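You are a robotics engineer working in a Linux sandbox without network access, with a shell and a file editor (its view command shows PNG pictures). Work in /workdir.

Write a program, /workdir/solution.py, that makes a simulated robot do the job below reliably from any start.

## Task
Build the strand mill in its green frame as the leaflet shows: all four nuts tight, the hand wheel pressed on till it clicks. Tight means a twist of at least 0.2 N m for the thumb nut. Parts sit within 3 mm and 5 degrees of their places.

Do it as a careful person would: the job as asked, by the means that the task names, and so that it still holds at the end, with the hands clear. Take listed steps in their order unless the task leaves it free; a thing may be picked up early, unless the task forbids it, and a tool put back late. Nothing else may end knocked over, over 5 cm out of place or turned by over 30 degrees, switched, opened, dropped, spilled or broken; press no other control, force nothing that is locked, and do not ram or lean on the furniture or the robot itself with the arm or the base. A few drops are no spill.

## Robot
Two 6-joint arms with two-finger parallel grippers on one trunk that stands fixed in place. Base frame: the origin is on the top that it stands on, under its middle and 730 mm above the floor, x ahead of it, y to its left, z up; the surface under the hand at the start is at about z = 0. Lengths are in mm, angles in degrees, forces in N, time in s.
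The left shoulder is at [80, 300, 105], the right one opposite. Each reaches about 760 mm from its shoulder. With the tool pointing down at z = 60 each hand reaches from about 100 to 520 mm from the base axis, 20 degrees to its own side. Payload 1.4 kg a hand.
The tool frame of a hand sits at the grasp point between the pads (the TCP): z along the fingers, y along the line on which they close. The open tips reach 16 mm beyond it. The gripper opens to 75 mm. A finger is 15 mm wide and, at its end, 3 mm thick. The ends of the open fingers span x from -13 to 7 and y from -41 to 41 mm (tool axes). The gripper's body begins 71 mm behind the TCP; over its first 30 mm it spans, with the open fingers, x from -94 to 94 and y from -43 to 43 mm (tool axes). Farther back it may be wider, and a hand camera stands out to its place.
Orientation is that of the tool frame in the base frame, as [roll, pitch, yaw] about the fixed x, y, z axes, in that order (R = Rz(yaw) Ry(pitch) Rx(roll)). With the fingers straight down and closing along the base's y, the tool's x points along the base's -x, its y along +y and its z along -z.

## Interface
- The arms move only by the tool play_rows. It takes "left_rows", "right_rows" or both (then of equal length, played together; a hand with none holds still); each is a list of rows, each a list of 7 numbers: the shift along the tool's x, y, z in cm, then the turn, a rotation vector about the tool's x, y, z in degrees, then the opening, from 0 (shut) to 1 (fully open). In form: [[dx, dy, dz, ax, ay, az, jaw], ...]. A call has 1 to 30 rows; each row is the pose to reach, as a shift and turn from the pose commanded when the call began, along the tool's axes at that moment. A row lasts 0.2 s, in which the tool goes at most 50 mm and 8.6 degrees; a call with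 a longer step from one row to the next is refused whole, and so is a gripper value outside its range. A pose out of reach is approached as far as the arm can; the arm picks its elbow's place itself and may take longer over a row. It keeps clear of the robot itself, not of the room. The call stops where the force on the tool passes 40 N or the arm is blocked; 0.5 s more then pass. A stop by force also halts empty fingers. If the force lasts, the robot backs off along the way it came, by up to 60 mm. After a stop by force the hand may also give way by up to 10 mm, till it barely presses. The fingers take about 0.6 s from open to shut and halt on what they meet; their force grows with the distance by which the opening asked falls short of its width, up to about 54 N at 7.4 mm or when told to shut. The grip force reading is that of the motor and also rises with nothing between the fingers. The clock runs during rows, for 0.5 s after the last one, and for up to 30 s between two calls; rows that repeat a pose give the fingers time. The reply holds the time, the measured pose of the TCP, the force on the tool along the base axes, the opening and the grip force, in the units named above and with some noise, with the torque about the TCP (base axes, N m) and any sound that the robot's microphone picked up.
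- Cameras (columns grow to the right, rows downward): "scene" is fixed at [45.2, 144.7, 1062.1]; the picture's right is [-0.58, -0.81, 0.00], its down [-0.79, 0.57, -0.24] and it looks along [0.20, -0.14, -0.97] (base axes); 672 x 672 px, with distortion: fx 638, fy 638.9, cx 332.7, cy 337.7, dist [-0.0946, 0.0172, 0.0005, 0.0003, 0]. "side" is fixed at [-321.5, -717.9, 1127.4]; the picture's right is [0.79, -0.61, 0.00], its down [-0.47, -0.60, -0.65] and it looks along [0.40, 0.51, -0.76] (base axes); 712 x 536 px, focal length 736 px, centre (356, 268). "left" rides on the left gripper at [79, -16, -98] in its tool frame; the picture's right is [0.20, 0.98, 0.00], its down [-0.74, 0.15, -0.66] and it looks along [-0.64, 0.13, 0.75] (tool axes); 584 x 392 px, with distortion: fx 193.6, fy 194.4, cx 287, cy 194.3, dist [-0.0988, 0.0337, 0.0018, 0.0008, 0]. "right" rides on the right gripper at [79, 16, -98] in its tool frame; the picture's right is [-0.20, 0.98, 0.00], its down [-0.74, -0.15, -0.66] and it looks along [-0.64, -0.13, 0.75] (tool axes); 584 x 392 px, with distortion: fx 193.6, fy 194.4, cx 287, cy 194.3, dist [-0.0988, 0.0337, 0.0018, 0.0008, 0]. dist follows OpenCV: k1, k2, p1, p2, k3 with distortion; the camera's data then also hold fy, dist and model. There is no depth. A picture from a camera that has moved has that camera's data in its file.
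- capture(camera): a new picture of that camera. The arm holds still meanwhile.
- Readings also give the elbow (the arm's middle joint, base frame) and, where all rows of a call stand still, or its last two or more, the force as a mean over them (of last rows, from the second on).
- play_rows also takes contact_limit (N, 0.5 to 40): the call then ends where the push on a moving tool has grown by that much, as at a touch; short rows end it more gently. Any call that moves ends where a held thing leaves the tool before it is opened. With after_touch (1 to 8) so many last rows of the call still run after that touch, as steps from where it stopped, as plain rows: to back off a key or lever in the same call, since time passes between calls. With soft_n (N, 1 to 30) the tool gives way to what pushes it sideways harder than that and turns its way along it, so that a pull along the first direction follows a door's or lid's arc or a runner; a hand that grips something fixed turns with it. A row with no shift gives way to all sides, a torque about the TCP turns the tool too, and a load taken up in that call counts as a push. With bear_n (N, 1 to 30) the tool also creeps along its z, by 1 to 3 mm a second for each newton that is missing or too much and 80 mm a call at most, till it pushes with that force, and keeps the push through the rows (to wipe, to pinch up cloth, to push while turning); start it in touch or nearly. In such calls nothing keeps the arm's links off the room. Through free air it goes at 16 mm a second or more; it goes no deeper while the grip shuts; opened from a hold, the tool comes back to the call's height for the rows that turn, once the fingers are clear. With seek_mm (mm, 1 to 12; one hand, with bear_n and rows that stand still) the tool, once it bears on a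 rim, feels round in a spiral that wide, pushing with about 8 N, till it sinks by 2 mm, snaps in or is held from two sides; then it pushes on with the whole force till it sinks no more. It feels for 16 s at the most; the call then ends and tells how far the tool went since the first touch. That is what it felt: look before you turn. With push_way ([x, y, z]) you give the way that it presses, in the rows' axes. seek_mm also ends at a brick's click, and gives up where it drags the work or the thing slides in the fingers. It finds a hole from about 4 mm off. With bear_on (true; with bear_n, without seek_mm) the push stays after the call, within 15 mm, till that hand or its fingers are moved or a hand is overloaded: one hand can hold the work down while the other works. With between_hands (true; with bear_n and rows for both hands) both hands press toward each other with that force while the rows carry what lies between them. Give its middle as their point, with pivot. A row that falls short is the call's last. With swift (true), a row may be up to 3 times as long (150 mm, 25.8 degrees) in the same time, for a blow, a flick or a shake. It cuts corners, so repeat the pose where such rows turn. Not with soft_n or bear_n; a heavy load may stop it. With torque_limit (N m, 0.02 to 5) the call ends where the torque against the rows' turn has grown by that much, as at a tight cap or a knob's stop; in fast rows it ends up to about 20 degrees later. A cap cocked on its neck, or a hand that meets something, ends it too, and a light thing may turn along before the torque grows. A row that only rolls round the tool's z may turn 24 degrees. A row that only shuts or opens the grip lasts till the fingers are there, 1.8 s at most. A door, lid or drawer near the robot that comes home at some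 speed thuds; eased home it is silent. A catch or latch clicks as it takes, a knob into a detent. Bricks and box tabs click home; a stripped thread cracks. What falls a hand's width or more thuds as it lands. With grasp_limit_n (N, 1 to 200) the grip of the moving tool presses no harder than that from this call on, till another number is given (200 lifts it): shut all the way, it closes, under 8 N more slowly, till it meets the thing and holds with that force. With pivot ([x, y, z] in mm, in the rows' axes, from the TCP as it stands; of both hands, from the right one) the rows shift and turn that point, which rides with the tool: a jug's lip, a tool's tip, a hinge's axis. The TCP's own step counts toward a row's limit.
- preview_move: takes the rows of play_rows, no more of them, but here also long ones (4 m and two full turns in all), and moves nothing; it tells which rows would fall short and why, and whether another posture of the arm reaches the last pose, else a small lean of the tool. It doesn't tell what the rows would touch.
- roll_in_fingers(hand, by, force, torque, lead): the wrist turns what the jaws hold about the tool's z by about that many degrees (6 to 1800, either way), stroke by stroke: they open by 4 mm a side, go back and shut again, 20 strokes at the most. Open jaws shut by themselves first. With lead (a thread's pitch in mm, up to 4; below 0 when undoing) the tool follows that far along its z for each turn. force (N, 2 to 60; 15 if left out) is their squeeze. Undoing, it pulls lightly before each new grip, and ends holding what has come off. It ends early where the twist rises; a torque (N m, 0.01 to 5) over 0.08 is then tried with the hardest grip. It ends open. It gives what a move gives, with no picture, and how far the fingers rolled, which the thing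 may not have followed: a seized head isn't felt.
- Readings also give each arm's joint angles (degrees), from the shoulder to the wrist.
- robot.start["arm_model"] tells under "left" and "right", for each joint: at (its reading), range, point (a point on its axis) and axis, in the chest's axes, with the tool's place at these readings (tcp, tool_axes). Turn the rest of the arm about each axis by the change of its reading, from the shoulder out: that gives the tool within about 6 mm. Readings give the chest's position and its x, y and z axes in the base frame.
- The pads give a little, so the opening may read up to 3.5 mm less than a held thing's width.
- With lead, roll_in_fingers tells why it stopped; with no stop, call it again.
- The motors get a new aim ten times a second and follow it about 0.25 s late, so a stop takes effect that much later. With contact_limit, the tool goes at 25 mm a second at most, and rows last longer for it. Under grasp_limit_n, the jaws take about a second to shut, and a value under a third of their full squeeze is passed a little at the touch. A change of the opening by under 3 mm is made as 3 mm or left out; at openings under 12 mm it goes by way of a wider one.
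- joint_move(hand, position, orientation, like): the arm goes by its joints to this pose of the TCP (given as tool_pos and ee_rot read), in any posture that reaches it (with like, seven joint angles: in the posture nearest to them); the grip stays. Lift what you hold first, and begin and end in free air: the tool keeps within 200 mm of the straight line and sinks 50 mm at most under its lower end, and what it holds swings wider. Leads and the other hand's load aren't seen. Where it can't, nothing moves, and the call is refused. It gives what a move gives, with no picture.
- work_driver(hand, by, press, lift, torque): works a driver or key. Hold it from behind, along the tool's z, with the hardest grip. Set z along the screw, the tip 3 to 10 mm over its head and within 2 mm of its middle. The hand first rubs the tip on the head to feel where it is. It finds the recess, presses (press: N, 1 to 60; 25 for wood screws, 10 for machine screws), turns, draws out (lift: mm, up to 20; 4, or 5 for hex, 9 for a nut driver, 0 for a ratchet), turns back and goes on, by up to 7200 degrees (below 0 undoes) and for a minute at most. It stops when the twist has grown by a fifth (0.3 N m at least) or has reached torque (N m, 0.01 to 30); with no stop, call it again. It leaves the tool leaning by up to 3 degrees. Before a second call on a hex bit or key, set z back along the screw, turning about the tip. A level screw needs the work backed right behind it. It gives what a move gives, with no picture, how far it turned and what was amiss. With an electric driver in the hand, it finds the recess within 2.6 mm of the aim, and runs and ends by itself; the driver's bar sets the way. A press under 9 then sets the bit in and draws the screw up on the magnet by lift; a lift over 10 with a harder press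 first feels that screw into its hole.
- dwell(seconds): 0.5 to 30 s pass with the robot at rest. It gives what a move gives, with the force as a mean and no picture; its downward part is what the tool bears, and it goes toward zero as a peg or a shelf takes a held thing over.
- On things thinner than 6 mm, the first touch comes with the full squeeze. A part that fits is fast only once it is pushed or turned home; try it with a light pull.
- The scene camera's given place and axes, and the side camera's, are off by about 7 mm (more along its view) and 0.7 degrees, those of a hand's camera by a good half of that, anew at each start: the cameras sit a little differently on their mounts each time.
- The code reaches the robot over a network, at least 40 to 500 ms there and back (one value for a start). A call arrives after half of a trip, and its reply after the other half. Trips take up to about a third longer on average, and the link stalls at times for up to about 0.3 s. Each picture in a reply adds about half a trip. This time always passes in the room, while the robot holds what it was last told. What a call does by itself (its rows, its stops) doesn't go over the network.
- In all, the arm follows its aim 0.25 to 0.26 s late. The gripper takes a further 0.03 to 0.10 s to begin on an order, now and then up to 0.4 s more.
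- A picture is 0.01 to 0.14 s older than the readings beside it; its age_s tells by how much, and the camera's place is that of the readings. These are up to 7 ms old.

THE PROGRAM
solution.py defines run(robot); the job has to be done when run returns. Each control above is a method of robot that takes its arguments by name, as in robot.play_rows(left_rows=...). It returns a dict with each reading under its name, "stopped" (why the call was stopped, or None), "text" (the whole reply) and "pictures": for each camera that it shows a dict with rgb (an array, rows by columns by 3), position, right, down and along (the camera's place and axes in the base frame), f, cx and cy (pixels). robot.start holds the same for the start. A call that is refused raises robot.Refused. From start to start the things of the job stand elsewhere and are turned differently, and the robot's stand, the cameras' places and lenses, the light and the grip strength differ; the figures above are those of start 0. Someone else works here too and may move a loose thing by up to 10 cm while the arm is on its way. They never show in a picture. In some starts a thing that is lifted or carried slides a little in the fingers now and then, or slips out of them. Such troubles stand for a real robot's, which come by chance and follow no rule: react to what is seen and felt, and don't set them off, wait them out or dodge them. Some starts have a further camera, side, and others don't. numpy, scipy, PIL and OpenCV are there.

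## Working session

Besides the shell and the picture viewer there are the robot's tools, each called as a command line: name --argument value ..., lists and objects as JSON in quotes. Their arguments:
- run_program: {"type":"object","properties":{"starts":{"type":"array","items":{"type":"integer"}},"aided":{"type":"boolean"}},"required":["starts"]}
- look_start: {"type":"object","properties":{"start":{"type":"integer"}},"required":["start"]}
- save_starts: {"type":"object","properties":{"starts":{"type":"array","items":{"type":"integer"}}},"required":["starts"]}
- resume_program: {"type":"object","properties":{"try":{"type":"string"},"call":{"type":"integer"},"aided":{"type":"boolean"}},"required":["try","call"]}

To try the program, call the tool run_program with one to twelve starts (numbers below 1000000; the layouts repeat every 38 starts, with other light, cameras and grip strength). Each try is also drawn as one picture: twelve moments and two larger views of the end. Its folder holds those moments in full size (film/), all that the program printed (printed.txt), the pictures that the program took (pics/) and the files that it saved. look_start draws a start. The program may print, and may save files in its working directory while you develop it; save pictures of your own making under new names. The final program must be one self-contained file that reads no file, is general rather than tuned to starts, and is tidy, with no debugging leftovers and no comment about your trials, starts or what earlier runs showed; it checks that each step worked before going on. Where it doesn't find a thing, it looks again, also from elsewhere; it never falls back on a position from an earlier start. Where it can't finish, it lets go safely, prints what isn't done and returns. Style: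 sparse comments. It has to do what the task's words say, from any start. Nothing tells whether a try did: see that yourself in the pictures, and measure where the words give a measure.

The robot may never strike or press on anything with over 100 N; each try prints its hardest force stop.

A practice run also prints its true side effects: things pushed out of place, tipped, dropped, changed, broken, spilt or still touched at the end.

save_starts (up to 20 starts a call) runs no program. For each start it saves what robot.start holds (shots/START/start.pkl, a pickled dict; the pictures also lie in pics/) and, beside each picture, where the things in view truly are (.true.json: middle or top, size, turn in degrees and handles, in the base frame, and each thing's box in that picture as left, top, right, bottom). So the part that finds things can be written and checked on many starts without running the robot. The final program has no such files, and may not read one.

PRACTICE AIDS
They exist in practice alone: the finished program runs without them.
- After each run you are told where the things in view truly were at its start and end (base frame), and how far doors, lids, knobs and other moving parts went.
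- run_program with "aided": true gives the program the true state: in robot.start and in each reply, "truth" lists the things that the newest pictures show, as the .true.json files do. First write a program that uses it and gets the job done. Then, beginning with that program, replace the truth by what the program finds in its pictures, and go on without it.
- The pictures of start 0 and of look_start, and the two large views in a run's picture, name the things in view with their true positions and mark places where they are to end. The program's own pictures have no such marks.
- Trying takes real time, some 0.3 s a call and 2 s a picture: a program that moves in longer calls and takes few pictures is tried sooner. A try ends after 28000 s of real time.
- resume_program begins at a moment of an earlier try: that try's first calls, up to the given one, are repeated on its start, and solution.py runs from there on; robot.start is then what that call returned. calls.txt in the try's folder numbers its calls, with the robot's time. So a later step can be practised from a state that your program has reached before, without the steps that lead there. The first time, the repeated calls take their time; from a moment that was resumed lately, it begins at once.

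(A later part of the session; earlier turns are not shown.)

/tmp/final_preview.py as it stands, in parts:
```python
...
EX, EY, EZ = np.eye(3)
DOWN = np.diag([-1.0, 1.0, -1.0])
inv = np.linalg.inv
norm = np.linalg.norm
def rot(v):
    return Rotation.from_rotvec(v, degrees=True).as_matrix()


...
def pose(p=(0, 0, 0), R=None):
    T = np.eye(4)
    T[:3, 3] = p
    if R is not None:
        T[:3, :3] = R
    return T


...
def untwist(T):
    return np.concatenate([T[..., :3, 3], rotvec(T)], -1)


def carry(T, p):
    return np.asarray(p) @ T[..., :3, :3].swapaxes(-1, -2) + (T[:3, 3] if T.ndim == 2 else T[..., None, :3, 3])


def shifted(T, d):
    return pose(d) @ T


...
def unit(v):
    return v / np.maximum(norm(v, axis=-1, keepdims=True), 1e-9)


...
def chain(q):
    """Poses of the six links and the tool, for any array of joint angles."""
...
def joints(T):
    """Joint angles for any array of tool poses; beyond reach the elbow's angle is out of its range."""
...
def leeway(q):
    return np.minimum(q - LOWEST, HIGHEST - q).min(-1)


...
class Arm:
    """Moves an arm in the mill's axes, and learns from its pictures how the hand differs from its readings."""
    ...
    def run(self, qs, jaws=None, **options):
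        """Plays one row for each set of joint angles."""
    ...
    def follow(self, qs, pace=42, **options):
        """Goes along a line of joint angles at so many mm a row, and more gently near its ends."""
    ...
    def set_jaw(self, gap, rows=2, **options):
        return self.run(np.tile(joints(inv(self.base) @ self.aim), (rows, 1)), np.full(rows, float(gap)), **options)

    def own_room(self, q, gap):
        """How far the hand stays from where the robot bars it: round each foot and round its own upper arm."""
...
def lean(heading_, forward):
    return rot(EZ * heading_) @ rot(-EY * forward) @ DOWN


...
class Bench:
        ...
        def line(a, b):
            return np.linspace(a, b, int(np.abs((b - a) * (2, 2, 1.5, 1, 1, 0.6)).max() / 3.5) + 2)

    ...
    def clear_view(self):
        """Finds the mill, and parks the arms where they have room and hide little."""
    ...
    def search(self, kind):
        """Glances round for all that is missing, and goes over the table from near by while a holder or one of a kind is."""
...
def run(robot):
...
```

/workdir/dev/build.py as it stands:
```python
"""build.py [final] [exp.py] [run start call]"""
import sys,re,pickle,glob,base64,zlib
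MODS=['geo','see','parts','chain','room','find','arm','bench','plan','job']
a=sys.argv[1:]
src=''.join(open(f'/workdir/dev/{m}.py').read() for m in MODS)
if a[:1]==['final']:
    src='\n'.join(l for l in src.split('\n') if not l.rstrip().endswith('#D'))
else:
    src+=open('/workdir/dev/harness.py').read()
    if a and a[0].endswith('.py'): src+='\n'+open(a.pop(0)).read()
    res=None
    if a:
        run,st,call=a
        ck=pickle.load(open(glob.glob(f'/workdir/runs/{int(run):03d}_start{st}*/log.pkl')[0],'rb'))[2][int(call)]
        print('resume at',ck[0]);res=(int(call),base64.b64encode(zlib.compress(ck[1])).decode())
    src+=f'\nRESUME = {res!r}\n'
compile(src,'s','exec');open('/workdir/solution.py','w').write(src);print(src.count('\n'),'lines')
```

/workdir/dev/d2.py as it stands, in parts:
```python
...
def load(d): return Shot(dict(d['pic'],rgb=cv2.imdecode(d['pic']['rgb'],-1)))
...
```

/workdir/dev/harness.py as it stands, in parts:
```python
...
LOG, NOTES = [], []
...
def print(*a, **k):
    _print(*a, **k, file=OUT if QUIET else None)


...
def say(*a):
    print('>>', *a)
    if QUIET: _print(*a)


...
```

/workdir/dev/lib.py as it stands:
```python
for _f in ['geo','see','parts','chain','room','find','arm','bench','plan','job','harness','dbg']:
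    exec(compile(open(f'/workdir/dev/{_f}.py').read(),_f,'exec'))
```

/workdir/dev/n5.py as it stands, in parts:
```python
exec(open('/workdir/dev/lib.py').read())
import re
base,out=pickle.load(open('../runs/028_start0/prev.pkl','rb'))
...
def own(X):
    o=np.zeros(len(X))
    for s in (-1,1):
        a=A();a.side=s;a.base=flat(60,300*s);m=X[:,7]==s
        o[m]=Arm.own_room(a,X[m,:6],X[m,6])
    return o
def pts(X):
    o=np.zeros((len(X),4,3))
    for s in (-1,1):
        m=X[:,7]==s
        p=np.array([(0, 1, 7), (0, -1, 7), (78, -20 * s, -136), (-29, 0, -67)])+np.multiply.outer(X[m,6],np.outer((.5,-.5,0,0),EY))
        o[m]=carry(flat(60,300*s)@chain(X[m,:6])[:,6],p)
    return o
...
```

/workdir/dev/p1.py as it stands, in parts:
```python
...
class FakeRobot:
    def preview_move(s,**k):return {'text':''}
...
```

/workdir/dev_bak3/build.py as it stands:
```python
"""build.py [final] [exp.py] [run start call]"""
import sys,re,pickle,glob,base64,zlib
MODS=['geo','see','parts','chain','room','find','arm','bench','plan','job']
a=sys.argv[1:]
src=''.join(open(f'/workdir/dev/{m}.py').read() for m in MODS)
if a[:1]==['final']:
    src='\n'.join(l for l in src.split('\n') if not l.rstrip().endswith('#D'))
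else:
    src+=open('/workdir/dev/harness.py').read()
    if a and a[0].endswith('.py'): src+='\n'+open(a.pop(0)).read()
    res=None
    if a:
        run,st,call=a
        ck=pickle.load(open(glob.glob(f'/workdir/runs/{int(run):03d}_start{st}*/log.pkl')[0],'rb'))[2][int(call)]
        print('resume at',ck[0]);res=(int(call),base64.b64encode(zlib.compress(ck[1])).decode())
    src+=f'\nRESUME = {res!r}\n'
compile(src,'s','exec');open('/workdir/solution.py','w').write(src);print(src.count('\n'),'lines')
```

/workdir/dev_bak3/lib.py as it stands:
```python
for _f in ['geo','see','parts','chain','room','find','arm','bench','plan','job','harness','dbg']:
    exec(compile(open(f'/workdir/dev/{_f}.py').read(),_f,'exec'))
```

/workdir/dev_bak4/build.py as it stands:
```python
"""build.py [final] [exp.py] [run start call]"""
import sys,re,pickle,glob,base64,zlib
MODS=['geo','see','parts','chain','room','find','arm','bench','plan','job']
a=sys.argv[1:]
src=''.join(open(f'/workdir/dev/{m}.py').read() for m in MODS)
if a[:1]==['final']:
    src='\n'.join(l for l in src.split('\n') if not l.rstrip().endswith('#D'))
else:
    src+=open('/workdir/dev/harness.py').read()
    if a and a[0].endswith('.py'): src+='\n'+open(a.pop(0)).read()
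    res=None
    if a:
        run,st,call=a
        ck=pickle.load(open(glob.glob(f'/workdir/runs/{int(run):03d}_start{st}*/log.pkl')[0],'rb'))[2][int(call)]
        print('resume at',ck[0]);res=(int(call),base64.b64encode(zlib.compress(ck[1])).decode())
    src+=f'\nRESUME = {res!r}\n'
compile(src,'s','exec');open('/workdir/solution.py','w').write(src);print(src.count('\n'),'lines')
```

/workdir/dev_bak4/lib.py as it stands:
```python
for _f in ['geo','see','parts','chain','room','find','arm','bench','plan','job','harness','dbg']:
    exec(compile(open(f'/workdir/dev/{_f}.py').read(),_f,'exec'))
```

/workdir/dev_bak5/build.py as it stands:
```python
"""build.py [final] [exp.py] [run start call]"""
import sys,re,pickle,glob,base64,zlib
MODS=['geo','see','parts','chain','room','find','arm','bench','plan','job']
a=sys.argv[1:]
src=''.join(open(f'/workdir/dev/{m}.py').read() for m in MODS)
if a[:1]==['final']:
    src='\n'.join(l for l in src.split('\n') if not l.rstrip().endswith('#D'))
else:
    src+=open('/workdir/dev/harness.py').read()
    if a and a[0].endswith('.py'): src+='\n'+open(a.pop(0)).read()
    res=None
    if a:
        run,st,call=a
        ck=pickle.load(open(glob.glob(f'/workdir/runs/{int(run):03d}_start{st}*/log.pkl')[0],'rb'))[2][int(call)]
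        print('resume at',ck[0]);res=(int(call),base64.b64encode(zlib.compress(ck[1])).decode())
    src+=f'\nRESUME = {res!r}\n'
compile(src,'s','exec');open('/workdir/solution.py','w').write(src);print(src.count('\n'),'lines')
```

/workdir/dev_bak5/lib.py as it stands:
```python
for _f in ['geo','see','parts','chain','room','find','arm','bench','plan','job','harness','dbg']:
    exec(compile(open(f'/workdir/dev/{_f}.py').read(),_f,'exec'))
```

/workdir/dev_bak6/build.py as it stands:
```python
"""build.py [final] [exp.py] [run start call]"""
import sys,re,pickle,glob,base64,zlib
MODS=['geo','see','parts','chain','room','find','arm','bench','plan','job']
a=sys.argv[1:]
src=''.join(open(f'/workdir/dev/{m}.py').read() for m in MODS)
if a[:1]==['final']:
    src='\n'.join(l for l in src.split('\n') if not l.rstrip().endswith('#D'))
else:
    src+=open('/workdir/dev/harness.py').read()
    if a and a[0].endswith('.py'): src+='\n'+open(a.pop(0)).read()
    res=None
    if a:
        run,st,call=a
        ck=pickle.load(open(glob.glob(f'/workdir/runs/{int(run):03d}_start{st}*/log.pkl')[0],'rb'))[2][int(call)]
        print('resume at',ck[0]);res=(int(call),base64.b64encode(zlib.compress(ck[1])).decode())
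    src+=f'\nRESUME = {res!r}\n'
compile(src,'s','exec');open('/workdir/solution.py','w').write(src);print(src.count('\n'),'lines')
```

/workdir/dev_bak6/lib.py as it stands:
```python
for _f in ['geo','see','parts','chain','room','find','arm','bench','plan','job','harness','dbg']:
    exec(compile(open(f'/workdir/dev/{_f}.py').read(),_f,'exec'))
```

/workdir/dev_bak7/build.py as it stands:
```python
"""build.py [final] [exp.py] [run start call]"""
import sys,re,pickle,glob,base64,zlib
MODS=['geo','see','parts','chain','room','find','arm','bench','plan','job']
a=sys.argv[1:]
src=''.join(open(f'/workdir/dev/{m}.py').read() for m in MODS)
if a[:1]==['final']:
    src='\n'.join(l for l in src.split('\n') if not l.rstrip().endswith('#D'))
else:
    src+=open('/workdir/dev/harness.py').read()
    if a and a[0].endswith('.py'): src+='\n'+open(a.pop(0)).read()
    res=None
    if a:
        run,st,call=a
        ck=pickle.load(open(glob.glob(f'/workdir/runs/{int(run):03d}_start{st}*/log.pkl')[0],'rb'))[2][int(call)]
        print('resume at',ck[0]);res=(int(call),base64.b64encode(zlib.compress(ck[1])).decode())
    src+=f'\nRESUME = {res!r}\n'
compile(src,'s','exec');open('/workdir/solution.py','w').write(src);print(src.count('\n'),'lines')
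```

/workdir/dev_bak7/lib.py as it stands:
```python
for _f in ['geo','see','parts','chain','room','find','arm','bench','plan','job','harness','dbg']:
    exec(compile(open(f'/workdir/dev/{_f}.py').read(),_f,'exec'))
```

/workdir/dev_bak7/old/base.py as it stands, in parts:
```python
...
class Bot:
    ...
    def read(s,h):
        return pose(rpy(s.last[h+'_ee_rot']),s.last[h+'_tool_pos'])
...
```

View /workdir/m1.png

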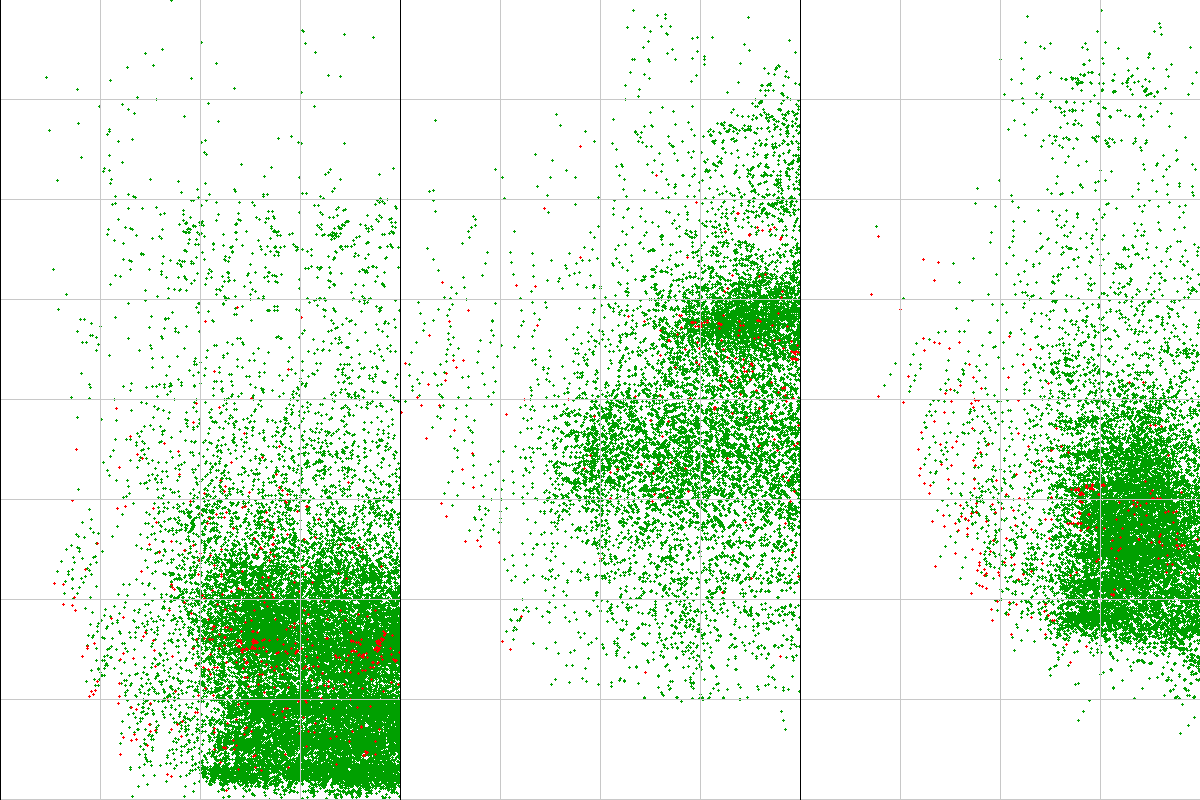

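```bash
cd /workdir/dev; cat > n6.py <<'E'
exec(open('/workdir/dev/lib.py').read())
src=open('/workdir/dev/n5.py').read()
F,B=pickle.load(open('fb.pkl','rb'))
exec(src[src.index('class A'):src.index('of,ob=')])
of,ob=own(F),own(B);PF,PB=pts(F),pts(B)
for z in (0,20,40,60):print(z,np.sort(norm(PF[:,3]-EZ*z,axis=1))[[0,3,10,30,100]],np.sort(norm(PF[:,:2]-EZ*z,axis=2).min(1))[[0,3,10,30,100]])
m=(ob>12)&(norm(PB[:,3]-EZ*30,axis=1)>125)
print((ob>12).sum(),m.sum())
def own4(side,q,gap):
    links, span = chain(q), 600
    points = np.array([(0, 1, 7), (0, -1, 7), (78, -20 * side, -136), (-29, 0, -67)])
    points = carry(links[..., 6, :, :], points + np.multiply.outer(gap, np.outer((0.5, -0.5, 0, 0), EY)))
    upper = carry(inv(links[..., 1, :, :]), points)
    points[..., 1] = (points[..., 1] + span / 2) % span - span / 2
    rods = ((upper, EZ * 9, EZ * 264, 11), (points, EZ * 0, EZ * 116, 0), (points, (0, -85, 23), (0, 85, 23), 18))
    return np.array([norm(p - np.clip(p, lo, hi), axis=-1) + thin - (71, 71, 82, 129) for p, lo, hi, thin in rods])
for k in np.flatnonzero(m)[:: max(1,m.sum()//34)]:
    o=own4(B[k,7],B[k,:6],B[k,6]);print(B[k,:8].round().astype(int).tolist(),'step %.0f'%np.abs(B[k,:6]-B[k,8:]).max(),'%.0f'%ob[k],np.array(np.unravel_index(o.argmin(),o.shape)),PB[k,3].round(),PB[k,2].round())
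E
python3 n6.py
```

```text
0 [130.49 136.55 139.37 145.11 152.4 ] [66.3  67.09 73.36 77.96 87.98]
20 [120.28 123.42 126.05 132.25 140.69] [58.2  61.39 65.55 70.55 78.06]
40 [106.86 111.34 115.54 121.54 129.37] [47.29 51.81 55.96 63.22 72.88]
60 [ 93.38  98.61 105.51 110.67 119.13] [43.41 47.33 49.83 55.29 68.73]
297 282
[-80, 9, 24, -38, -2, -14, 75, 1] step 5 82 [0 2] [109.   6. 110.] [100. 120. 169.]
[6, -16, 44, -35, 1, 3, 25, 1] step 5 15 [0 2] [258. 323. 123.] [147. 284. 177.]
[51, -35, 51, -20, 14, -107, 75, -1] step 2 14 [0 3] [ 117. -169.  144.] [ 85. -87. 239.]
[54, 1, 37, -16, 24, -34, 75, -1] step 2 13 [2 1] [ 130. -123.  120.] [  74. -130.  236.]
[58, -8, 38, -17, 12, -29, 75, -1] step 2 13 [2 1] [ 129. -137.  133.] [  50. -162.  232.]
[59, -4, 37, -18, 21, -29, 75, -1] step 2 12 [2 1] [ 118. -122.  130.] [  54. -150.  238.]
[64, -45, 46, -40, 15, -1, 75, -1] step 2 16 [1 2] [ 112. -130.  208.] [  54. -245.  197.]
[67, -22, 57, -67, 13, 17, 75, -1] step 5 22 [0 2] [136. -78. 102.] [ 112. -204.  101.]
[67, -15, 42, -24, -2, -48, 75, -1] step 2 16 [2 1] [ 122. -132.  131.] [  14. -144.  200.]
[70, -4, 36, -19, 8, -22, 75, -1] step 2 14 [2 1] [ 108. -117.  124.] [  37. -168.  220.]
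[71, 24, 17, -48, 43, -48, 75, -1] step 2 63 [2 3] [105.  62.  94.] [ 62.   3. 200.]
[72, -1, 33, -12, 13, -34, 75, -1] step 4 14 [2 1] [  86. -115.  135.] [  18. -140.  242.]
[75, -12, 35, -35, 19, -49, 75, -1] step 2 90 [2 1] [ 79. -59. 159.] [  -4. -114.  241.]
[77, -8, 36, -16, 12, -24, 75, -1] step 4 14 [2 1] [  75. -118.  143.] [  14. -178.  239.]
[79, -45, 49, -39, -12, -17, 75, -1] step 2 15 [1 2] [ 109. -137.  187.] [  25. -234.  177.]
[81, -7, 45, -76, -34, -40, 24, -1] step 4 119 [2 2] [156.  -3. 125.] [ 39. -46.  91.]
[82, 8, 32, -78, 22, -24, 75, -1] step 2 57 [2 3] [ 68.  73. 112.] [ 20. -45. 128.]
[83, 17, -1, -30, 7, -55, 75, -1] step 1 83 [2 0] [ 81.  81. 176.] [-16.  30. 244.]
[85, -8, 33, -35, -4, -65, 75, -1] step 1 86 [2 1] [ 74. -47. 143.] [-38. -75. 200.]
[86, -7, 39, -50, -7, 35, 75, -1] step 1 76 [0 2] [100. -35. 121.] [ 127. -155.  161.]
[87, 15, 12, -31, 3, 72, 75, -1] step 1 97 [2 3] [ 89.  39. 129.] [185. -22. 190.]
[87, -23, 35, -42, -22, -105, 75, -1] step 1 146 [0 3] [ 96. -41. 211.] [-20.  -9. 258.]
[88, 0, 18, -14, -4, -76, 75, -1] step 1 92 [2 1] [ 60. -46. 176.] [-53. -44. 237.]
[91, 6, 23, -43, -17, -4, 75, -1] step 1 104 [0 2] [ 82.  18. 132.] [ 37. -99. 163.]
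[92, -24, 42, -22, -4, -40, 75, -1] step 4 16 [2 1] [  53. -135.  155.] [ -34. -211.  212.]
[92, -11, 38, -74, 3, 38, 75, -1] step 2 110 [2 1] [ 50.  33. 175.] [107. -80. 151.]
[94, -13, 44, -40, 2, 63, 75, -1] step 1 52 [2 0] [ 51. -77. 115.] [ 146. -145.  168.]
[96, -3, 37, -60, -25, 87, 75, -1] step 1 120 [2 3] [ 81.  18. 140.] [156. -45. 225.]
[97, -42, 60, -50, -3, -107, 75, -1] step 1 44 [2 3] [  26. -113.  135.] [ -74. -116.  216.]
[98, -31, 45, -24, -10, -46, 75, -1] step 4 15 [2 1] [  46. -144.  157.] [ -46. -225.  198.]
[99, -7, 20, -14, -20, 39, 75, -1] step 10 81 [0 2] [ 66. -63. 205.] [ 105. -155.  286.]
[100, 5, 25, -46, -49, 38, 75, -1] step 1 104 [0 2] [ 84.  20. 169.] [ 86. -98. 222.]
[103, -24, 42, -18, -17, -66, 75, -1] step 4 15 [2 1] [  41. -140.  157.] [ -73. -192.  191.]
[106, -24, 48, -52, -33, -12, 75, -1] step 1 36 [0 2] [ 49. -72. 155.] [   7. -192.  138.]
[108, -14, 24, -20, -12, -2, 75, -1] step 1 51 [0 2] [ 10. -80. 207.] [  10. -201.  250.]
[117, -16, 25, -19, -19, 55, 75, -1] step 15 108 [0 3] [  0. -85. 217.] [  86. -145.  293.]
```

```bash
cd /workdir/dev; cat > n6.py <<'E'
exec(open('/workdir/dev/lib.py').read())
from scipy.optimize import minimize
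src=open('/workdir/dev/n5.py').read()
F,B=pickle.load(open('fb.pkl','rb'))
exec(src[src.index('class A'):src.index('of,ob=')])
of,ob=own(F),own(B)
B=B[ob>17];PF,PB=pts(F),pts(B)
near=norm(PF[...,:2],axis=2).min(1)<170;F,PF=F[near],PF[near]
print(len(F),len(B))
Rr=np.array((71,71,82,129.))
def seg(p,a,b):
    t=np.clip((p-a)@(b-a)/((b-a)@(b-a)+1e-9),0,1);return norm(p-a-t[...,None]*(b-a),axis=-1)
def model(P,x):
    return np.minimum((norm(P-np.array([0,0,x[0]]),axis=-1)+x[1]-Rr).min(1),(seg(P,np.array([x[2],0,x[3]]),np.array([x[4],0,400]))+x[5]-Rr).min(1))
def loss(x):
    return np.log1p(np.maximum(1-model(PF,x),0)).sum()+np.log1p(np.maximum(1+model(PB,x),0)).sum()
best=min((minimize(loss,np.array([20,5,0,100,-100,40.])+np.random.default_rng(k).normal(0,10,6),method='Nelder-Mead',options=dict(maxiter=1500)) for k in range(5)),key=lambda r:r.fun)
x=best.x;print(x,best.fun,(model(PF,x)<-2).sum(),(model(PB,x)>2).sum(),(model(PB,x)>10).sum())
for k in np.flatnonzero(model(PB,x)>10)[:14]:print(B[k,:8].round().astype(int).tolist(),PB[k,3].round(),'%.0f'%model(PB,x)[k])
E
python3 n6.py
```

```text
17563 178
[   9.62    4.78   11.79   70.8  -144.48   39.54] 448.75417471409173 24 121 87
[-80, 9, 24, -38, -2, -14, 75, 1] [109.   6. 110.] 15
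[-77, 26, -4, -22, 3, -47, 38, 1] [157. -62. 130.] 79
[-65, -26, 61, -71, -15, -19, 75, 1] [139.  84. 105.] 52
[-61, -24, 56, -67, 2, 0, 25, 1] [177.  93. 112.] 100
[-56, -23, 57, -57, 13, 21, 25, 1] [193. 137. 100.] 129
[38, -30, 63, -60, -24, -32, 24, -1] [ 232. -209.   96.] 152
[45, -7, 39, -25, 13, -33, 75, -1] [ 177. -140.  123.] 104
[48, -2, 37, -23, 18, -35, 75, -1] [ 164. -125.  119.] 81
[52, 0, 34, -17, 21, -36, 75, -1] [ 147. -119.  125.] 70
[56, 0, 45, -11, 46, -16, 75, -1] [  81. -138.  131.] 74
[62, -30, 47, -15, 40, 104, 75, -1] [  78. -154.  159.] 79
[67, -22, 57, -67, 13, 17, 75, -1] [136. -78. 102.] 48
[67, -22, 57, -67, 13, 17, 75, -1] [136. -78. 102.] 48
[67, -21, 57, -67, 13, 17, 75, -1] [136. -78. 102.] 47
```

```bash
cd /workdir/dev; cat > x7.py <<'E'
def experiment(job):
    job.clear_view()
    arm=job.arms[1];r=job.robot
    def go(T,gap,tag):
        q0=joints(inv(arm.base)@arm.aim);q1=joints(inv(arm.base)@T)
        n=int(max(np.abs(q1-q0).max()/3,norm(T[:3,3]-arm.aim[:3,3])/5 if norm(T[:3,3]-arm.aim[:3,3])<60 else 0))+2
        try: arm.run(np.linspace(q0,q1,n+1)[1:],np.full(n,float(gap)))
        except Trouble as t: say('  trouble',t,[v for l in LOG[-2:] for k,v in l[3].items() if 'reach' in k])
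        say(tag,'asked',T[:3,3],'got',arm.read[:3,3],'gap',arm.gap,'own %.1f'%arm.own_room(q1,float(gap)))
    end=np.array([60,-215,0.]);u=unit(np.array([.5,1,0.]))
    R=lean(np.degrees(np.arctan2(u[1],u[0])),-30)
    def at(d,z): return pose(end+u*d+EZ*z,R)@pose(-EZ*7)
    arm.follow([(0,-10,-10,-30,0,0)]);arm.follow([joints(inv(arm.base)@at(110,120))])
    go(at(80,60),75,'a');go(at(45,60),75,'b');go(at(45,25),75,'down wide')
    go(at(45,25),25,'close')
    go(at(45,28),25,'up 3')
    go(at(47,25),25,'out 2')
    go(at(45,60),25,'up')
    go(at(65,28),25,'out')
    go(at(50,25),25,'in again')
    go(at(45,25),25,'in again')
    go(at(45,25),75,'in again wide')
    go(at(36,25),75,'in again wide')
    go(at(80,60),75,'away')
E
python3 build.py x7.py
```

```text
2455 lines
```

run_program --starts '[5]' --aided true

```text
start 5: the program ran to its end; ended at 50 s after 20 calls; force stops 0; side effects: none; picture: runs/039_start5/film.png
truly, at the start (base frame, mm): brass bearing block middle [162.0, 188.0, 13.0], turned -76.0 degrees; black spacer block middle [429.0, -55.0, 16.0], turned 8.0 degrees; brass bearing block middle [410.0, 230.0, 13.0], turned -71.0 degrees; brass bearing block middle [393.0, 320.0, 13.0], turned 120.0 degrees; black spacer block middle [214.0, 34.0, 16.0], turned -168.0 degrees; brass bearing block middle [263.0, 269.0, 13.0], turned -128.0 degrees; steel roller middle [253.0, 384.0, 25.0], turned 0.0 degrees; red rubber roller middle [317.0, 395.0, 25.0], turned 0.0 degrees; clamp bar middle [365.0, -96.0, 18.0], turned -90.0 degrees; clamp bar middle [365.0, -154.0, 18.0], turned -90.0 degrees; blue strand guide middle [335.0, -260.0, 46.0], turned -90.0 degrees; thumb nut middle [451.0, -208.0, 8.0], turned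 -44.0 degrees; thumb nut middle [298.0, -348.0, 8.0], turned 6.0 degrees; thumb nut middle [259.0, -227.0, 8.0], turned 45.0 degrees; thumb nut middle [185.0, 92.0, 8.0], turned -119.0 degrees; wooden hand wheel middle [248.0, -71.0, 16.0], turned 91.0 degrees
truly, at the end (base frame, mm): brass bearing block middle [162.0, 188.0, 13.0], turned -76.0 degrees; black spacer block middle [429.0, -55.0, 16.0], turned 8.0 degrees; brass bearing block middle [410.0, 230.0, 13.0], turned -71.0 degrees; brass bearing block middle [393.0, 320.0, 13.0], turned 120.0 degrees; black spacer block middle [214.0, 34.0, 16.0], turned -168.0 degrees; brass bearing block middle [263.0, 269.0, 13.0], turned -128.0 degrees; steel roller middle [253.0, 384.0, 25.0], turned 0.0 degrees; red rubber roller middle [317.0, 395.0, 25.0], turned 0.0 degrees; clamp bar middle [365.0, -96.0, 18.0], turned -90.0 degrees; clamp bar middle [365.0, -154.0, 18.0], turned -90.0 degrees; blue strand guide middle [335.0, -260.0, 46.0], turned -90.0 degrees; thumb nut middle [451.0, -208.0, 8.0], turned -44.0 degrees; thumb nut middle [298.0, -348.0, 8.0], turned 6.0 degrees; thumb nut middle [259.0, -227.0, 8.0], turned 45.0 degrees; thumb nut middle [185.0, 92.0, 8.0], turned -119.0 degrees; wooden hand wheel middle [248.0, -71.0, 16.0], turned 91.0 degrees
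a asked [  97.34 -140.32   66.06] got [  98.7 -141.    66.4] gap 75.0 own 43.3
b asked [  81.69 -171.62   66.06] got [  83.  -171.7   65.8] gap 75.0 own 16.9
down wide asked [  81.69 -171.62   31.06] got [  82.  -172.9   31.9] gap 75.0 own 6.3
close asked [  81.69 -171.62   31.06] got [  81.9 -173.4   31.4] gap 25.2 own -5.9
up 3 asked [  81.69 -171.62   34.06] got [  81.7 -171.9   32.7] gap 25.2 own -5.6
out 2 asked [  82.58 -169.83   31.06] got [  82.3 -171.2   31.9] gap 25.2 own -3.9
up asked [  81.69 -171.62   66.06] got [  81.8 -171.5   64.8] gap 25.2 own 6.9
out asked [  90.63 -153.73   34.06] got [  90.  -155.2   34.4] gap 25.2 own 13.7
in again asked [  83.93 -167.15   31.06] got [  84.  -168.6   31.8] gap 25.2 own -1.1
in again asked [  81.69 -171.62   31.06] got [  81.8 -172.9   31.1] gap 25.2 own -5.9
in again wide asked [  81.69 -171.62   31.06] got [  81.4 -172.4   30.5] gap 75.0 own 6.3
in again wide asked [  77.66 -179.67   31.06] got [  78.2 -180.7   30.6] gap 75.0 own -0.2
away asked [  97.34 -140.32   66.06] got [  96.  -139.5   65.4] gap 75.0 own 43.3
calls 20 cpu 1
```

```bash
cd /workdir/dev; cat > n6.py <<'E'
exec(open('/workdir/dev/lib.py').read())
src=open('/workdir/dev/n5.py').read()
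F,B=pickle.load(open('fb.pkl','rb'))
exec(src[src.index('class A'):src.index('of,ob=')])
F,B=F[F[:,6]<45],B[B[:,6]<45]
print(len(F),len(B))
for g in (None,75,50,30,0):
    f,b=F.copy(),B.copy()
    if g is not None:f[:,6]=g;b[:,6]=g
    of,ob=own(f),own(b)
    print(g,'free<-2',(of<-2).sum(),'<-8',(of<-8).sum(),'%.0f'%of.min(),'barred>2',(ob>2).sum(),'>8',(ob>8).sum())
E
python3 n6.py
cat > x7.py <<'E'
import re
def experiment(job):
    job.clear_view()
    rng=np.random.default_rng(2)
    arm=job.arms[1]
    mid=np.array([0,-10,-10,-30,0,0.])
    arm.follow([mid])
    out=[]
    def ask(qs,gap):
        poses=arm.base@chain(qs)[:,6]
        rows=np.c_[untwist(inv(arm.aim)@poses)*(0.1,0.1,0.1,1,1,1),np.full(len(qs),gap/75)]
        try: return job.robot.r.preview_move(right_rows=rows.tolist())['text']
        except Exception as e: return 'EXC '+str(e)
    while len(out)<1400:
        if len(out)%350==0: arm.set_jaw((75,25,50,10)[len(out)//350],4)
        gap=arm.jaw if rng.random()<.7 else rng.choice([10,25,50,75])
        y=rng.choice([-85,85,rng.uniform(-85,85)]);a=rng.uniform(-150,150) if abs(y)==85 else 0
        if a*y<0: a=-a
        u=rot(EZ*a)@EX;foot=np.array([60,-300+y,0.])
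        z=rng.uniform(4,25) if rng.random()<.75 else rng.uniform(25,90)
        bearing=np.degrees(np.arctan2(y+60*u[1],60*u[0]))
        R=rot(EZ*bearing)@rot(EY*rng.uniform(-5,50))@rot(EX*rng.normal(0,12))@rot(EZ*(rng.normal(0,35) if rng.random()<.7 else rng.uniform(0,360)))@DOWN
        Ts=np.array([pose(foot+u*d+EZ*z,R)@pose(-EZ*7) for d in np.linspace(105,25,21)])
        q=joints(inv(arm.base)@Ts);up=joints(inv(arm.base)@shifted(Ts[0],EZ*100+u*50))
        if leeway(q).min()<1 or leeway(up)<1 or arm.own_room(q[0],75.)<5: continue
        qs=np.vstack([np.linspace(mid,up,7)[1:],np.linspace(up,q[0],5)[1:-1],q])
        out.append((qs,gap,arm.jaw,ask(qs,gap)))
    pickle.dump((arm.base,out),open('prev.pkl','wb'))
E
python3 build.py x7.py
```

```text
5233 44
None free<-2 8 <-8 1 -13 barred>2 33 >8 9
75 free<-2 13 <-8 5 -16 barred>2 21 >8 7
50 free<-2 9 <-8 1 -15 barred>2 29 >8 8
30 free<-2 8 <-8 1 -11 barred>2 36 >8 9
0 free<-2 8 <-8 0 -7 barred>2 38 >8 14
2459 lines
```

run_program --starts '[5]' --aided true

```text
start 5: the program ran to its end; ended at 661 s after 1425 calls; force stops 0; side effects: none; picture: runs/040_start5/film.png
truly, at the start (base frame, mm): brass bearing block middle [162.0, 188.0, 13.0], turned -76.0 degrees; black spacer block middle [429.0, -55.0, 16.0], turned 8.0 degrees; brass bearing block middle [410.0, 230.0, 13.0], turned -71.0 degrees; brass bearing block middle [393.0, 320.0, 13.0], turned 120.0 degrees; black spacer block middle [214.0, 34.0, 16.0], turned -168.0 degrees; brass bearing block middle [263.0, 269.0, 13.0], turned -128.0 degrees; steel roller middle [253.0, 384.0, 25.0], turned 0.0 degrees; red rubber roller middle [317.0, 395.0, 25.0], turned 0.0 degrees; clamp bar middle [365.0, -96.0, 18.0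], turned -90.0 degrees; clamp bar middle [365.0, -154.0, 18.0], turned -90.0 degrees; blue strand guide middle [335.0, -260.0, 46.0], turned -90.0 degrees; thumb nut middle [451.0, -208.0, 8.0], turned -44.0 degrees; thumb nut middle [298.0, -348.0, 8.0], turned 6.0 degrees; thumb nut middle [259.0, -227.0, 8.0], turned 45.0 degrees; thumb nut middle [185.0, 92.0, 8.0], turned -119.0 degrees; wooden hand wheel middle [248.0, -71.0, 16.0], turned 91.0 degrees
truly, at the end (base frame, mm): brass bearing block middle [162.0, 188.0, 13.0], turned -76.0 degrees; black spacer block middle [429.0, -55.0, 16.0], turned 8.0 degrees; brass bearing block middle [410.0, 230.0, 13.0], turned -71.0 degrees; brass bearing block middle [393.0, 320.0, 13.0], turned 120.0 degrees; black spacer block middle [214.0, 34.0, 16.0], turned -168.0 degrees; brass bearing block middle [263.0, 269.0, 13.0], turned -128.0 degrees; steel roller middle [253.0, 384.0, 25.0], turned 0.0 degrees; red rubber roller middle [317.0, 395.0, 25.0], turned 0.0 degrees; clamp bar middle [365.0, -96.0, 18.0], turned -90.0 degrees; clamp bar middle [365.0, -154.0, 18.0], turned -90.0 degrees; blue strand guide middle [335.0, -260.0, 46.0], turned -90.0 degrees; thumb nut middle [451.0, -208.0, 8.0], turned -44.0 degrees; thumb nut middle [298.0, -348.0, 8.0], turned 6.0 degrees; thumb nut middle [259.0, -227.0, 8.0], turned 45.0 degrees; thumb nut middle [185.0, 92.0, 8.0], turned -119.0 degrees; wooden hand wheel middle [248.0, -71.0, 16.0], turned 91.0 degrees
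calls 25 cpu 8
```

```bash
cd /workdir/dev; cat > n7.py <<'E'
exec(open('/workdir/dev/lib.py').read())
import re
base,out=pickle.load(open('../runs/040_start5/prev.pkl','rb'))
class A: pass
a=A();a.side=-1;a.base=base
def own4(side,q,gap):
    links, span = chain(q), 600
    points = np.array([(0, 1, 7), (0, -1, 7), (78, -20 * side, -136), (-29, 0, -67)])
    points = carry(links[..., 6, :, :], points + np.multiply.outer(gap, np.outer((0.5, -0.5, 0, 0), EY)))
    upper = carry(inv(links[..., 1, :, :]), points)
    points[..., 1] = (points[..., 1] + span / 2) % span - span / 2
    rods = ((upper, EZ * 9, EZ * 264, 11), (points, EZ * 0, EZ * 116, 0), (points, (0, -85, 23), (0, 85, 23), 18))
    return np.array([norm(p - np.clip(p, lo, hi), axis=-1) + thin - (71, 71, 82, 129) for p, lo, hi, thin in rods])
S=[];N=[];c=0
for qs,gap,jaw,t in out:
    m=re.search(r"\(row (\d+): ([^;]*); short by ([\d.]+) mm",t)
    if not m:
        if 'EXC' not in t: N.append((*qs[-1],gap,jaw))
        continue
    k=int(m.group(1))-1
    if k<10 or 'body' not in m.group(2): c+=1;continue
    S.append((*(qs[k]+qs[k-1])/2,gap,jaw,float(m.group(3)),k))
S,N=np.array(S),np.array(N);print(len(S),len(N),c,np.percentile(S[:,8],(5,25,50,75,95)))
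print(out[0][3][:300])
pickle.dump((S,N),open('bnd.pkl','wb'))
for g in (10,25,50,75):
  for same in (1,0):
    m=(S[:,6]==g)&((S[:,7]==g)==same);X=S[m]
    print(g,same,m.sum(),*[np.percentile(Arm.own_room(a,X[:,:6],gg),(5,25,50,75,95)).round() for gg in (X[:,6],X[:,7],np.full(len(X),75.))])
E
python3 n7.py
```

```text
1096 25 279 [3. 4. 5. 6. 7.]
right hand would fall short: row 6, 7, 8, 9, 10, 11, 12, 13, 14, 15, 16, 17, 18, 19, 20, 21, 22, 23, 24, 25, 26, 27, 28, 29, 30 (row 6: the arm would meet the robot's body; short by 61.0 mm and 12.0 degrees; no clear posture reaches the last pose from here)
10 1 211 [-25. -20. -13.  -1.   2.] [-25. -20. -13.  -1.   2.] [-40. -24. -15.  -4.   1.]
10 0 68 [-21. -15.  -5.   1.   4.] [-21. -18. -12.  -4.   2.] [-31. -21. -14.  -5.   3.]
25 1 238 [-22. -18. -13.  -2.   3.] [-22. -18. -13.  -2.   3.] [-34. -23. -16.  -2.   3.]
25 0 62 [-26. -19.  -8.   0.   3.] [-24. -18. -11.  -1.   3.] [-29. -19. -12.  -1.   3.]
50 1 208 [-22. -15.  -8.  -2.   2.] [-22. -15.  -8.  -2.   2.] [-27. -17. -11.  -2.   2.]
50 0 51 [-33. -21. -14.  -4.   2.] [-24. -17. -14.  -3.   2.] [-39. -20. -15.  -5.   2.]
75 1 207 [-23. -15.  -6.  -0.   3.] [-23. -15.  -6.  -0.   3.] [-23. -15.  -6.  -0.   3.]
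75 0 51 [-28. -18. -14.  -4.   2.] [-22. -16. -12.  -1.   2.] [-28. -18. -14.  -4.   2.]
```

```bash
cd /workdir/dev; cat > n8.py <<'E'
exec(open('/workdir/dev/lib.py').read())
from scipy.optimize import least_squares
S,N=pickle.load(open('bnd.pkl','rb'));F,B=pickle.load(open('fb.pkl','rb'))
src=open('/workdir/dev/n5.py').read();exec(src[src.index('class A'):src.index('of,ob=')])
F=F[own(F)<12];F=F[::max(1,len(F)//2500)]
Bm=B[(own(B)<25)];Bm=Bm[np.abs(Bm[:,:6]-Bm[:,8:]).max(1)<5]
PB=pts(Bm);Bm=Bm[norm(PB[:,3]-EZ*10,axis=1)>140]
X=np.vstack([np.c_[S[:,:6],S[:,7],-np.ones(len(S))],np.c_[N[:,:6],N[:,7],-np.ones(len(N))],F[:,:8],Bm[:,:8]])
lab=np.r_[np.zeros(len(S)),np.ones(len(N)+len(F)),-np.ones(len(Bm))]
print(len(S),len(F),len(Bm))
L=chain(X[:,:6]);T=L[:,6];U=inv(L[:,1])@T;gap,side=X[:,6],X[:,7]
def hand(x):
    P=[];R=[]
    for s in (1,-1):
        for t in (0,.33,.67,1):
            p=x[0:3]*(1-t)+x[3:6]*t
            P.append(np.c_[np.full(len(X),p[0]),s*(p[1]+x[6]*gap/2),np.full(len(X),p[2])]);R.append(x[7])
    for k in (8,15):
        for t in (0,.5,1):
            p=x[k:k+3]*(1-t)+x[k+3:k+6]*t
            P.append(np.c_[np.full(len(X),p[0]),-side*p[1],np.full(len(X),p[2])]);R.append(x[k+6])
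    return np.stack(P,1),np.array(R)
def parts(x):
    P,R=hand(x);p=carry(T,P);u=carry(U,P);y=x[22:]
    p[...,1]=(p[...,1]+300)%600-300
    rods=((u,np.array((y[0],0,y[1])),EZ*264+EX*y[0],y[2]),(p,np.array((y[3],0,y[4])),np.array((y[3],0,y[5])),0),(p,np.array((y[6],-y[7],y[8])),np.array((y[6],y[7],y[8])),y[9]))
    return np.stack([norm(q-np.clip(q,lo,hi),axis=-1)+th-R for q,lo,hi,th in rods],1)
def res(x,soft=1.0):
    d=parts(x).reshape(len(X),-1);m=d.min(1);d=m-soft*np.log(np.exp(-(d-m[:,None])/soft).sum(1))
    return np.r_[np.where(lab==0,d,np.where(lab>0,np.minimum(d,0),np.maximum(d,0))),0.02*(x-x0)]
x0=np.array([0,0,7,-20,15,-40,1,68, 78,20,-136,70,20,-110,82, -40,0,-67,-20,0,-80,125, 0,9,11, 0,0,116, 0,85,23,18.])
best=None
for k in range(4):
    x=x0+np.random.default_rng(k).normal(0,5*(k>0),len(x0))*(np.arange(len(x0))!=6)
    for soft in (2,.3):
        r=least_squares(res,x,args=(soft,),loss='soft_l1',f_scale=2,max_nfev=40,x_scale=np.where(np.arange(len(x0))==6,.05,1));x=r.x
    e=res(x,.01)[:len(X)];print(k,'%.0f'%r.cost,x.round(1).tolist(),np.percentile(e[lab==0],(1,5,25,50,75,95,99)).round(1),(e[lab>0]<-3).sum(),(e[lab<0]>3).sum(),flush=True)
    if best is None or r.cost<best[0]:best=r.cost,x
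x=best[1];d=parts(x)[lab<=0];i=d.reshape(len(d),-1).argmin(1);print(np.bincount(i,minlength=42).reshape(3,14))
pickle.dump(x,open('bar.pkl','wb'))
E
time python3 n8.py
```

```text
1096 3188 2385
0 14670 [7.3, -6.6, 0.8, -48.4, 11.0, -59.9, 1.3, 75.7, 99.2, 14.4, -114.1, 90.1, 35.4, -114.9, 67.8, -181.6, -2.8, -108.0, -30.0, -3.0, -83.4, 118.3, -0.8, 0.8, 19.9, -3.8, 58.8, 103.0, 7.7, 94.1, 49.4, 40.2] [-15.   -9.6  -2.9  -0.3   1.7   7.7  13.5] 325 511
1 2410 [43.1, -7.6, 9.9, -12.0, 16.9, -45.2, 0.9, 49.4, 55.8, 46.1, -179.6, -8.8, 33.0, -137.6, 23.6, -59.4, -7.2, -177.8, -44.4, 0.2, -237.0, 146.4, -9.5, 264.0, -115.5, -47.2, -0.4, 100.5, 63.9, 260.0, 44.6, 46.0] [-2.1 -1.6 -0.9 -0.4  0.1  1.3  2.6] 7 137
2 13488 [8.3, -11.3, 4.6, -69.2, 1.1, -53.3, 1.4, 69.2, 94.9, 13.2, -116.8, 85.8, 32.8, -113.3, 65.3, 4.6, 57.9, -53.3, 11.4, -56.7, -53.0, 66.8, 8.8, 2.7, 22.1, -3.0, 112.0, 112.0, 7.1, 94.2, 45.8, 33.8] [-15.4 -10.   -3.1  -0.2   1.6   6.   11.1] 306 455
3 14670 [7.3, -6.6, 0.8, -48.4, 11.0, -59.9, 1.3, 75.7, 90.1, 35.4, -114.9, 99.2, 14.4, -114.1, 67.8, -181.8, -2.8, -108.2, -30.0, -3.0, -83.4, 118.3, -0.9, 0.8, 19.9, -3.8, 58.8, 103.0, 7.7, 94.1, 49.4, 40.2] [-15.   -9.6  -2.9  -0.3   1.7   7.7  13.5] 325 511
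[[   0    0    0    0    0    0    0    0    0    0    0   14   42 3355]
 [   0    0    0    0    0    0    0    0    0    0    0    1    0    0]
 [   1    7    6    1   36    6    5    1    0    0    0    6    0    0]]
real	1m54.885s
user	2m18.988s
sys	0m0.086s
```

```bash
cd /workdir/dev; cat > n9.py <<'E'
exec(open('/workdir/dev/lib.py').read())
S,N=pickle.load(open('bnd.pkl','rb'))
src=open('n7.py').read();exec(src[src.index('def own4'):src.index('S=[];')])
o=own4(-1,S[:,:6],S[:,7]).transpose(1,0,2).reshape(len(S),-1)
i=o.argmin(1)
for k in np.unique(i):print(np.unravel_index(k,(3,4)),(i==k).sum(),np.percentile(o.min(1)[i==k],(5,25,50,75,95)).round())
T=chain(S[:,:6])[:,6]
im=np.full((800,1500,3),255,np.uint8)
for j,(name,sel) in enumerate((('tips',(i%4<2)&(i>=4)),('palm',(i%4==3)&(i>=4)),('cam',(i%4==2)&(i>=4)))):
  for k in np.flatnonzero(sel):
    p=carry(T[k],np.array([(0,S[k,7]/2,7),(0,-S[k,7]/2,7),(78,20,-136),(-29,0,-67)]))[i[k]%4]
    v=o[k].min();col=(0,0,255) if v>-4 else (0,160,0) if v>-12 else (255,0,0)
    cv2.circle(im,(int(j*500+150+p[0]*2),int(400-abs(p[1])*2+0)),2,col,-1)
    r=np.hypot(p[0],max(abs(p[1])-85,0))
    cv2.circle(im,(int(j*500+50+r*2),int(790-p[2]*2)),2,col,-1)
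  cv2.rectangle(im,(j*500+150-76,400-204),(j*500+150+76,400),(0,0,0));cv2.line(im,(j*500+50,790),(j*500+50,420),(0,0,0))
  for x in (50,100,150):cv2.line(im,(j*500+50+2*x,790),(j*500+50+2*x,420),(200,200,200));cv2.line(im,(j*500+50,790-2*x),(j*500+400,790-2*x),(200,200,200))
cv2.imwrite('/workdir/m1.png',im)
E
python3 n9.py | sed 's/np.int64//g'
```

```text
((0), (2)) 305 [-5. -2.  0.  2.  4.]
((0), (3)) 90 [-22. -15. -10.  -4.   3.]
((1), (0)) 3 [-5. -2.  2.  2.  2.]
((1), (1)) 4 [-20. -19. -17. -13.  -9.]
((1), (2)) 1 [-0. -0. -0. -0. -0.]
((1), (3)) 20 [-25. -23. -19. -13. -10.]
((2), (0)) 144 [-22. -18. -13.  -6.  -1.]
((2), (1)) 163 [-23. -19. -15.  -9.  -3.]
((2), (3)) 366 [-26. -20. -15.  -9.  -2.]
```

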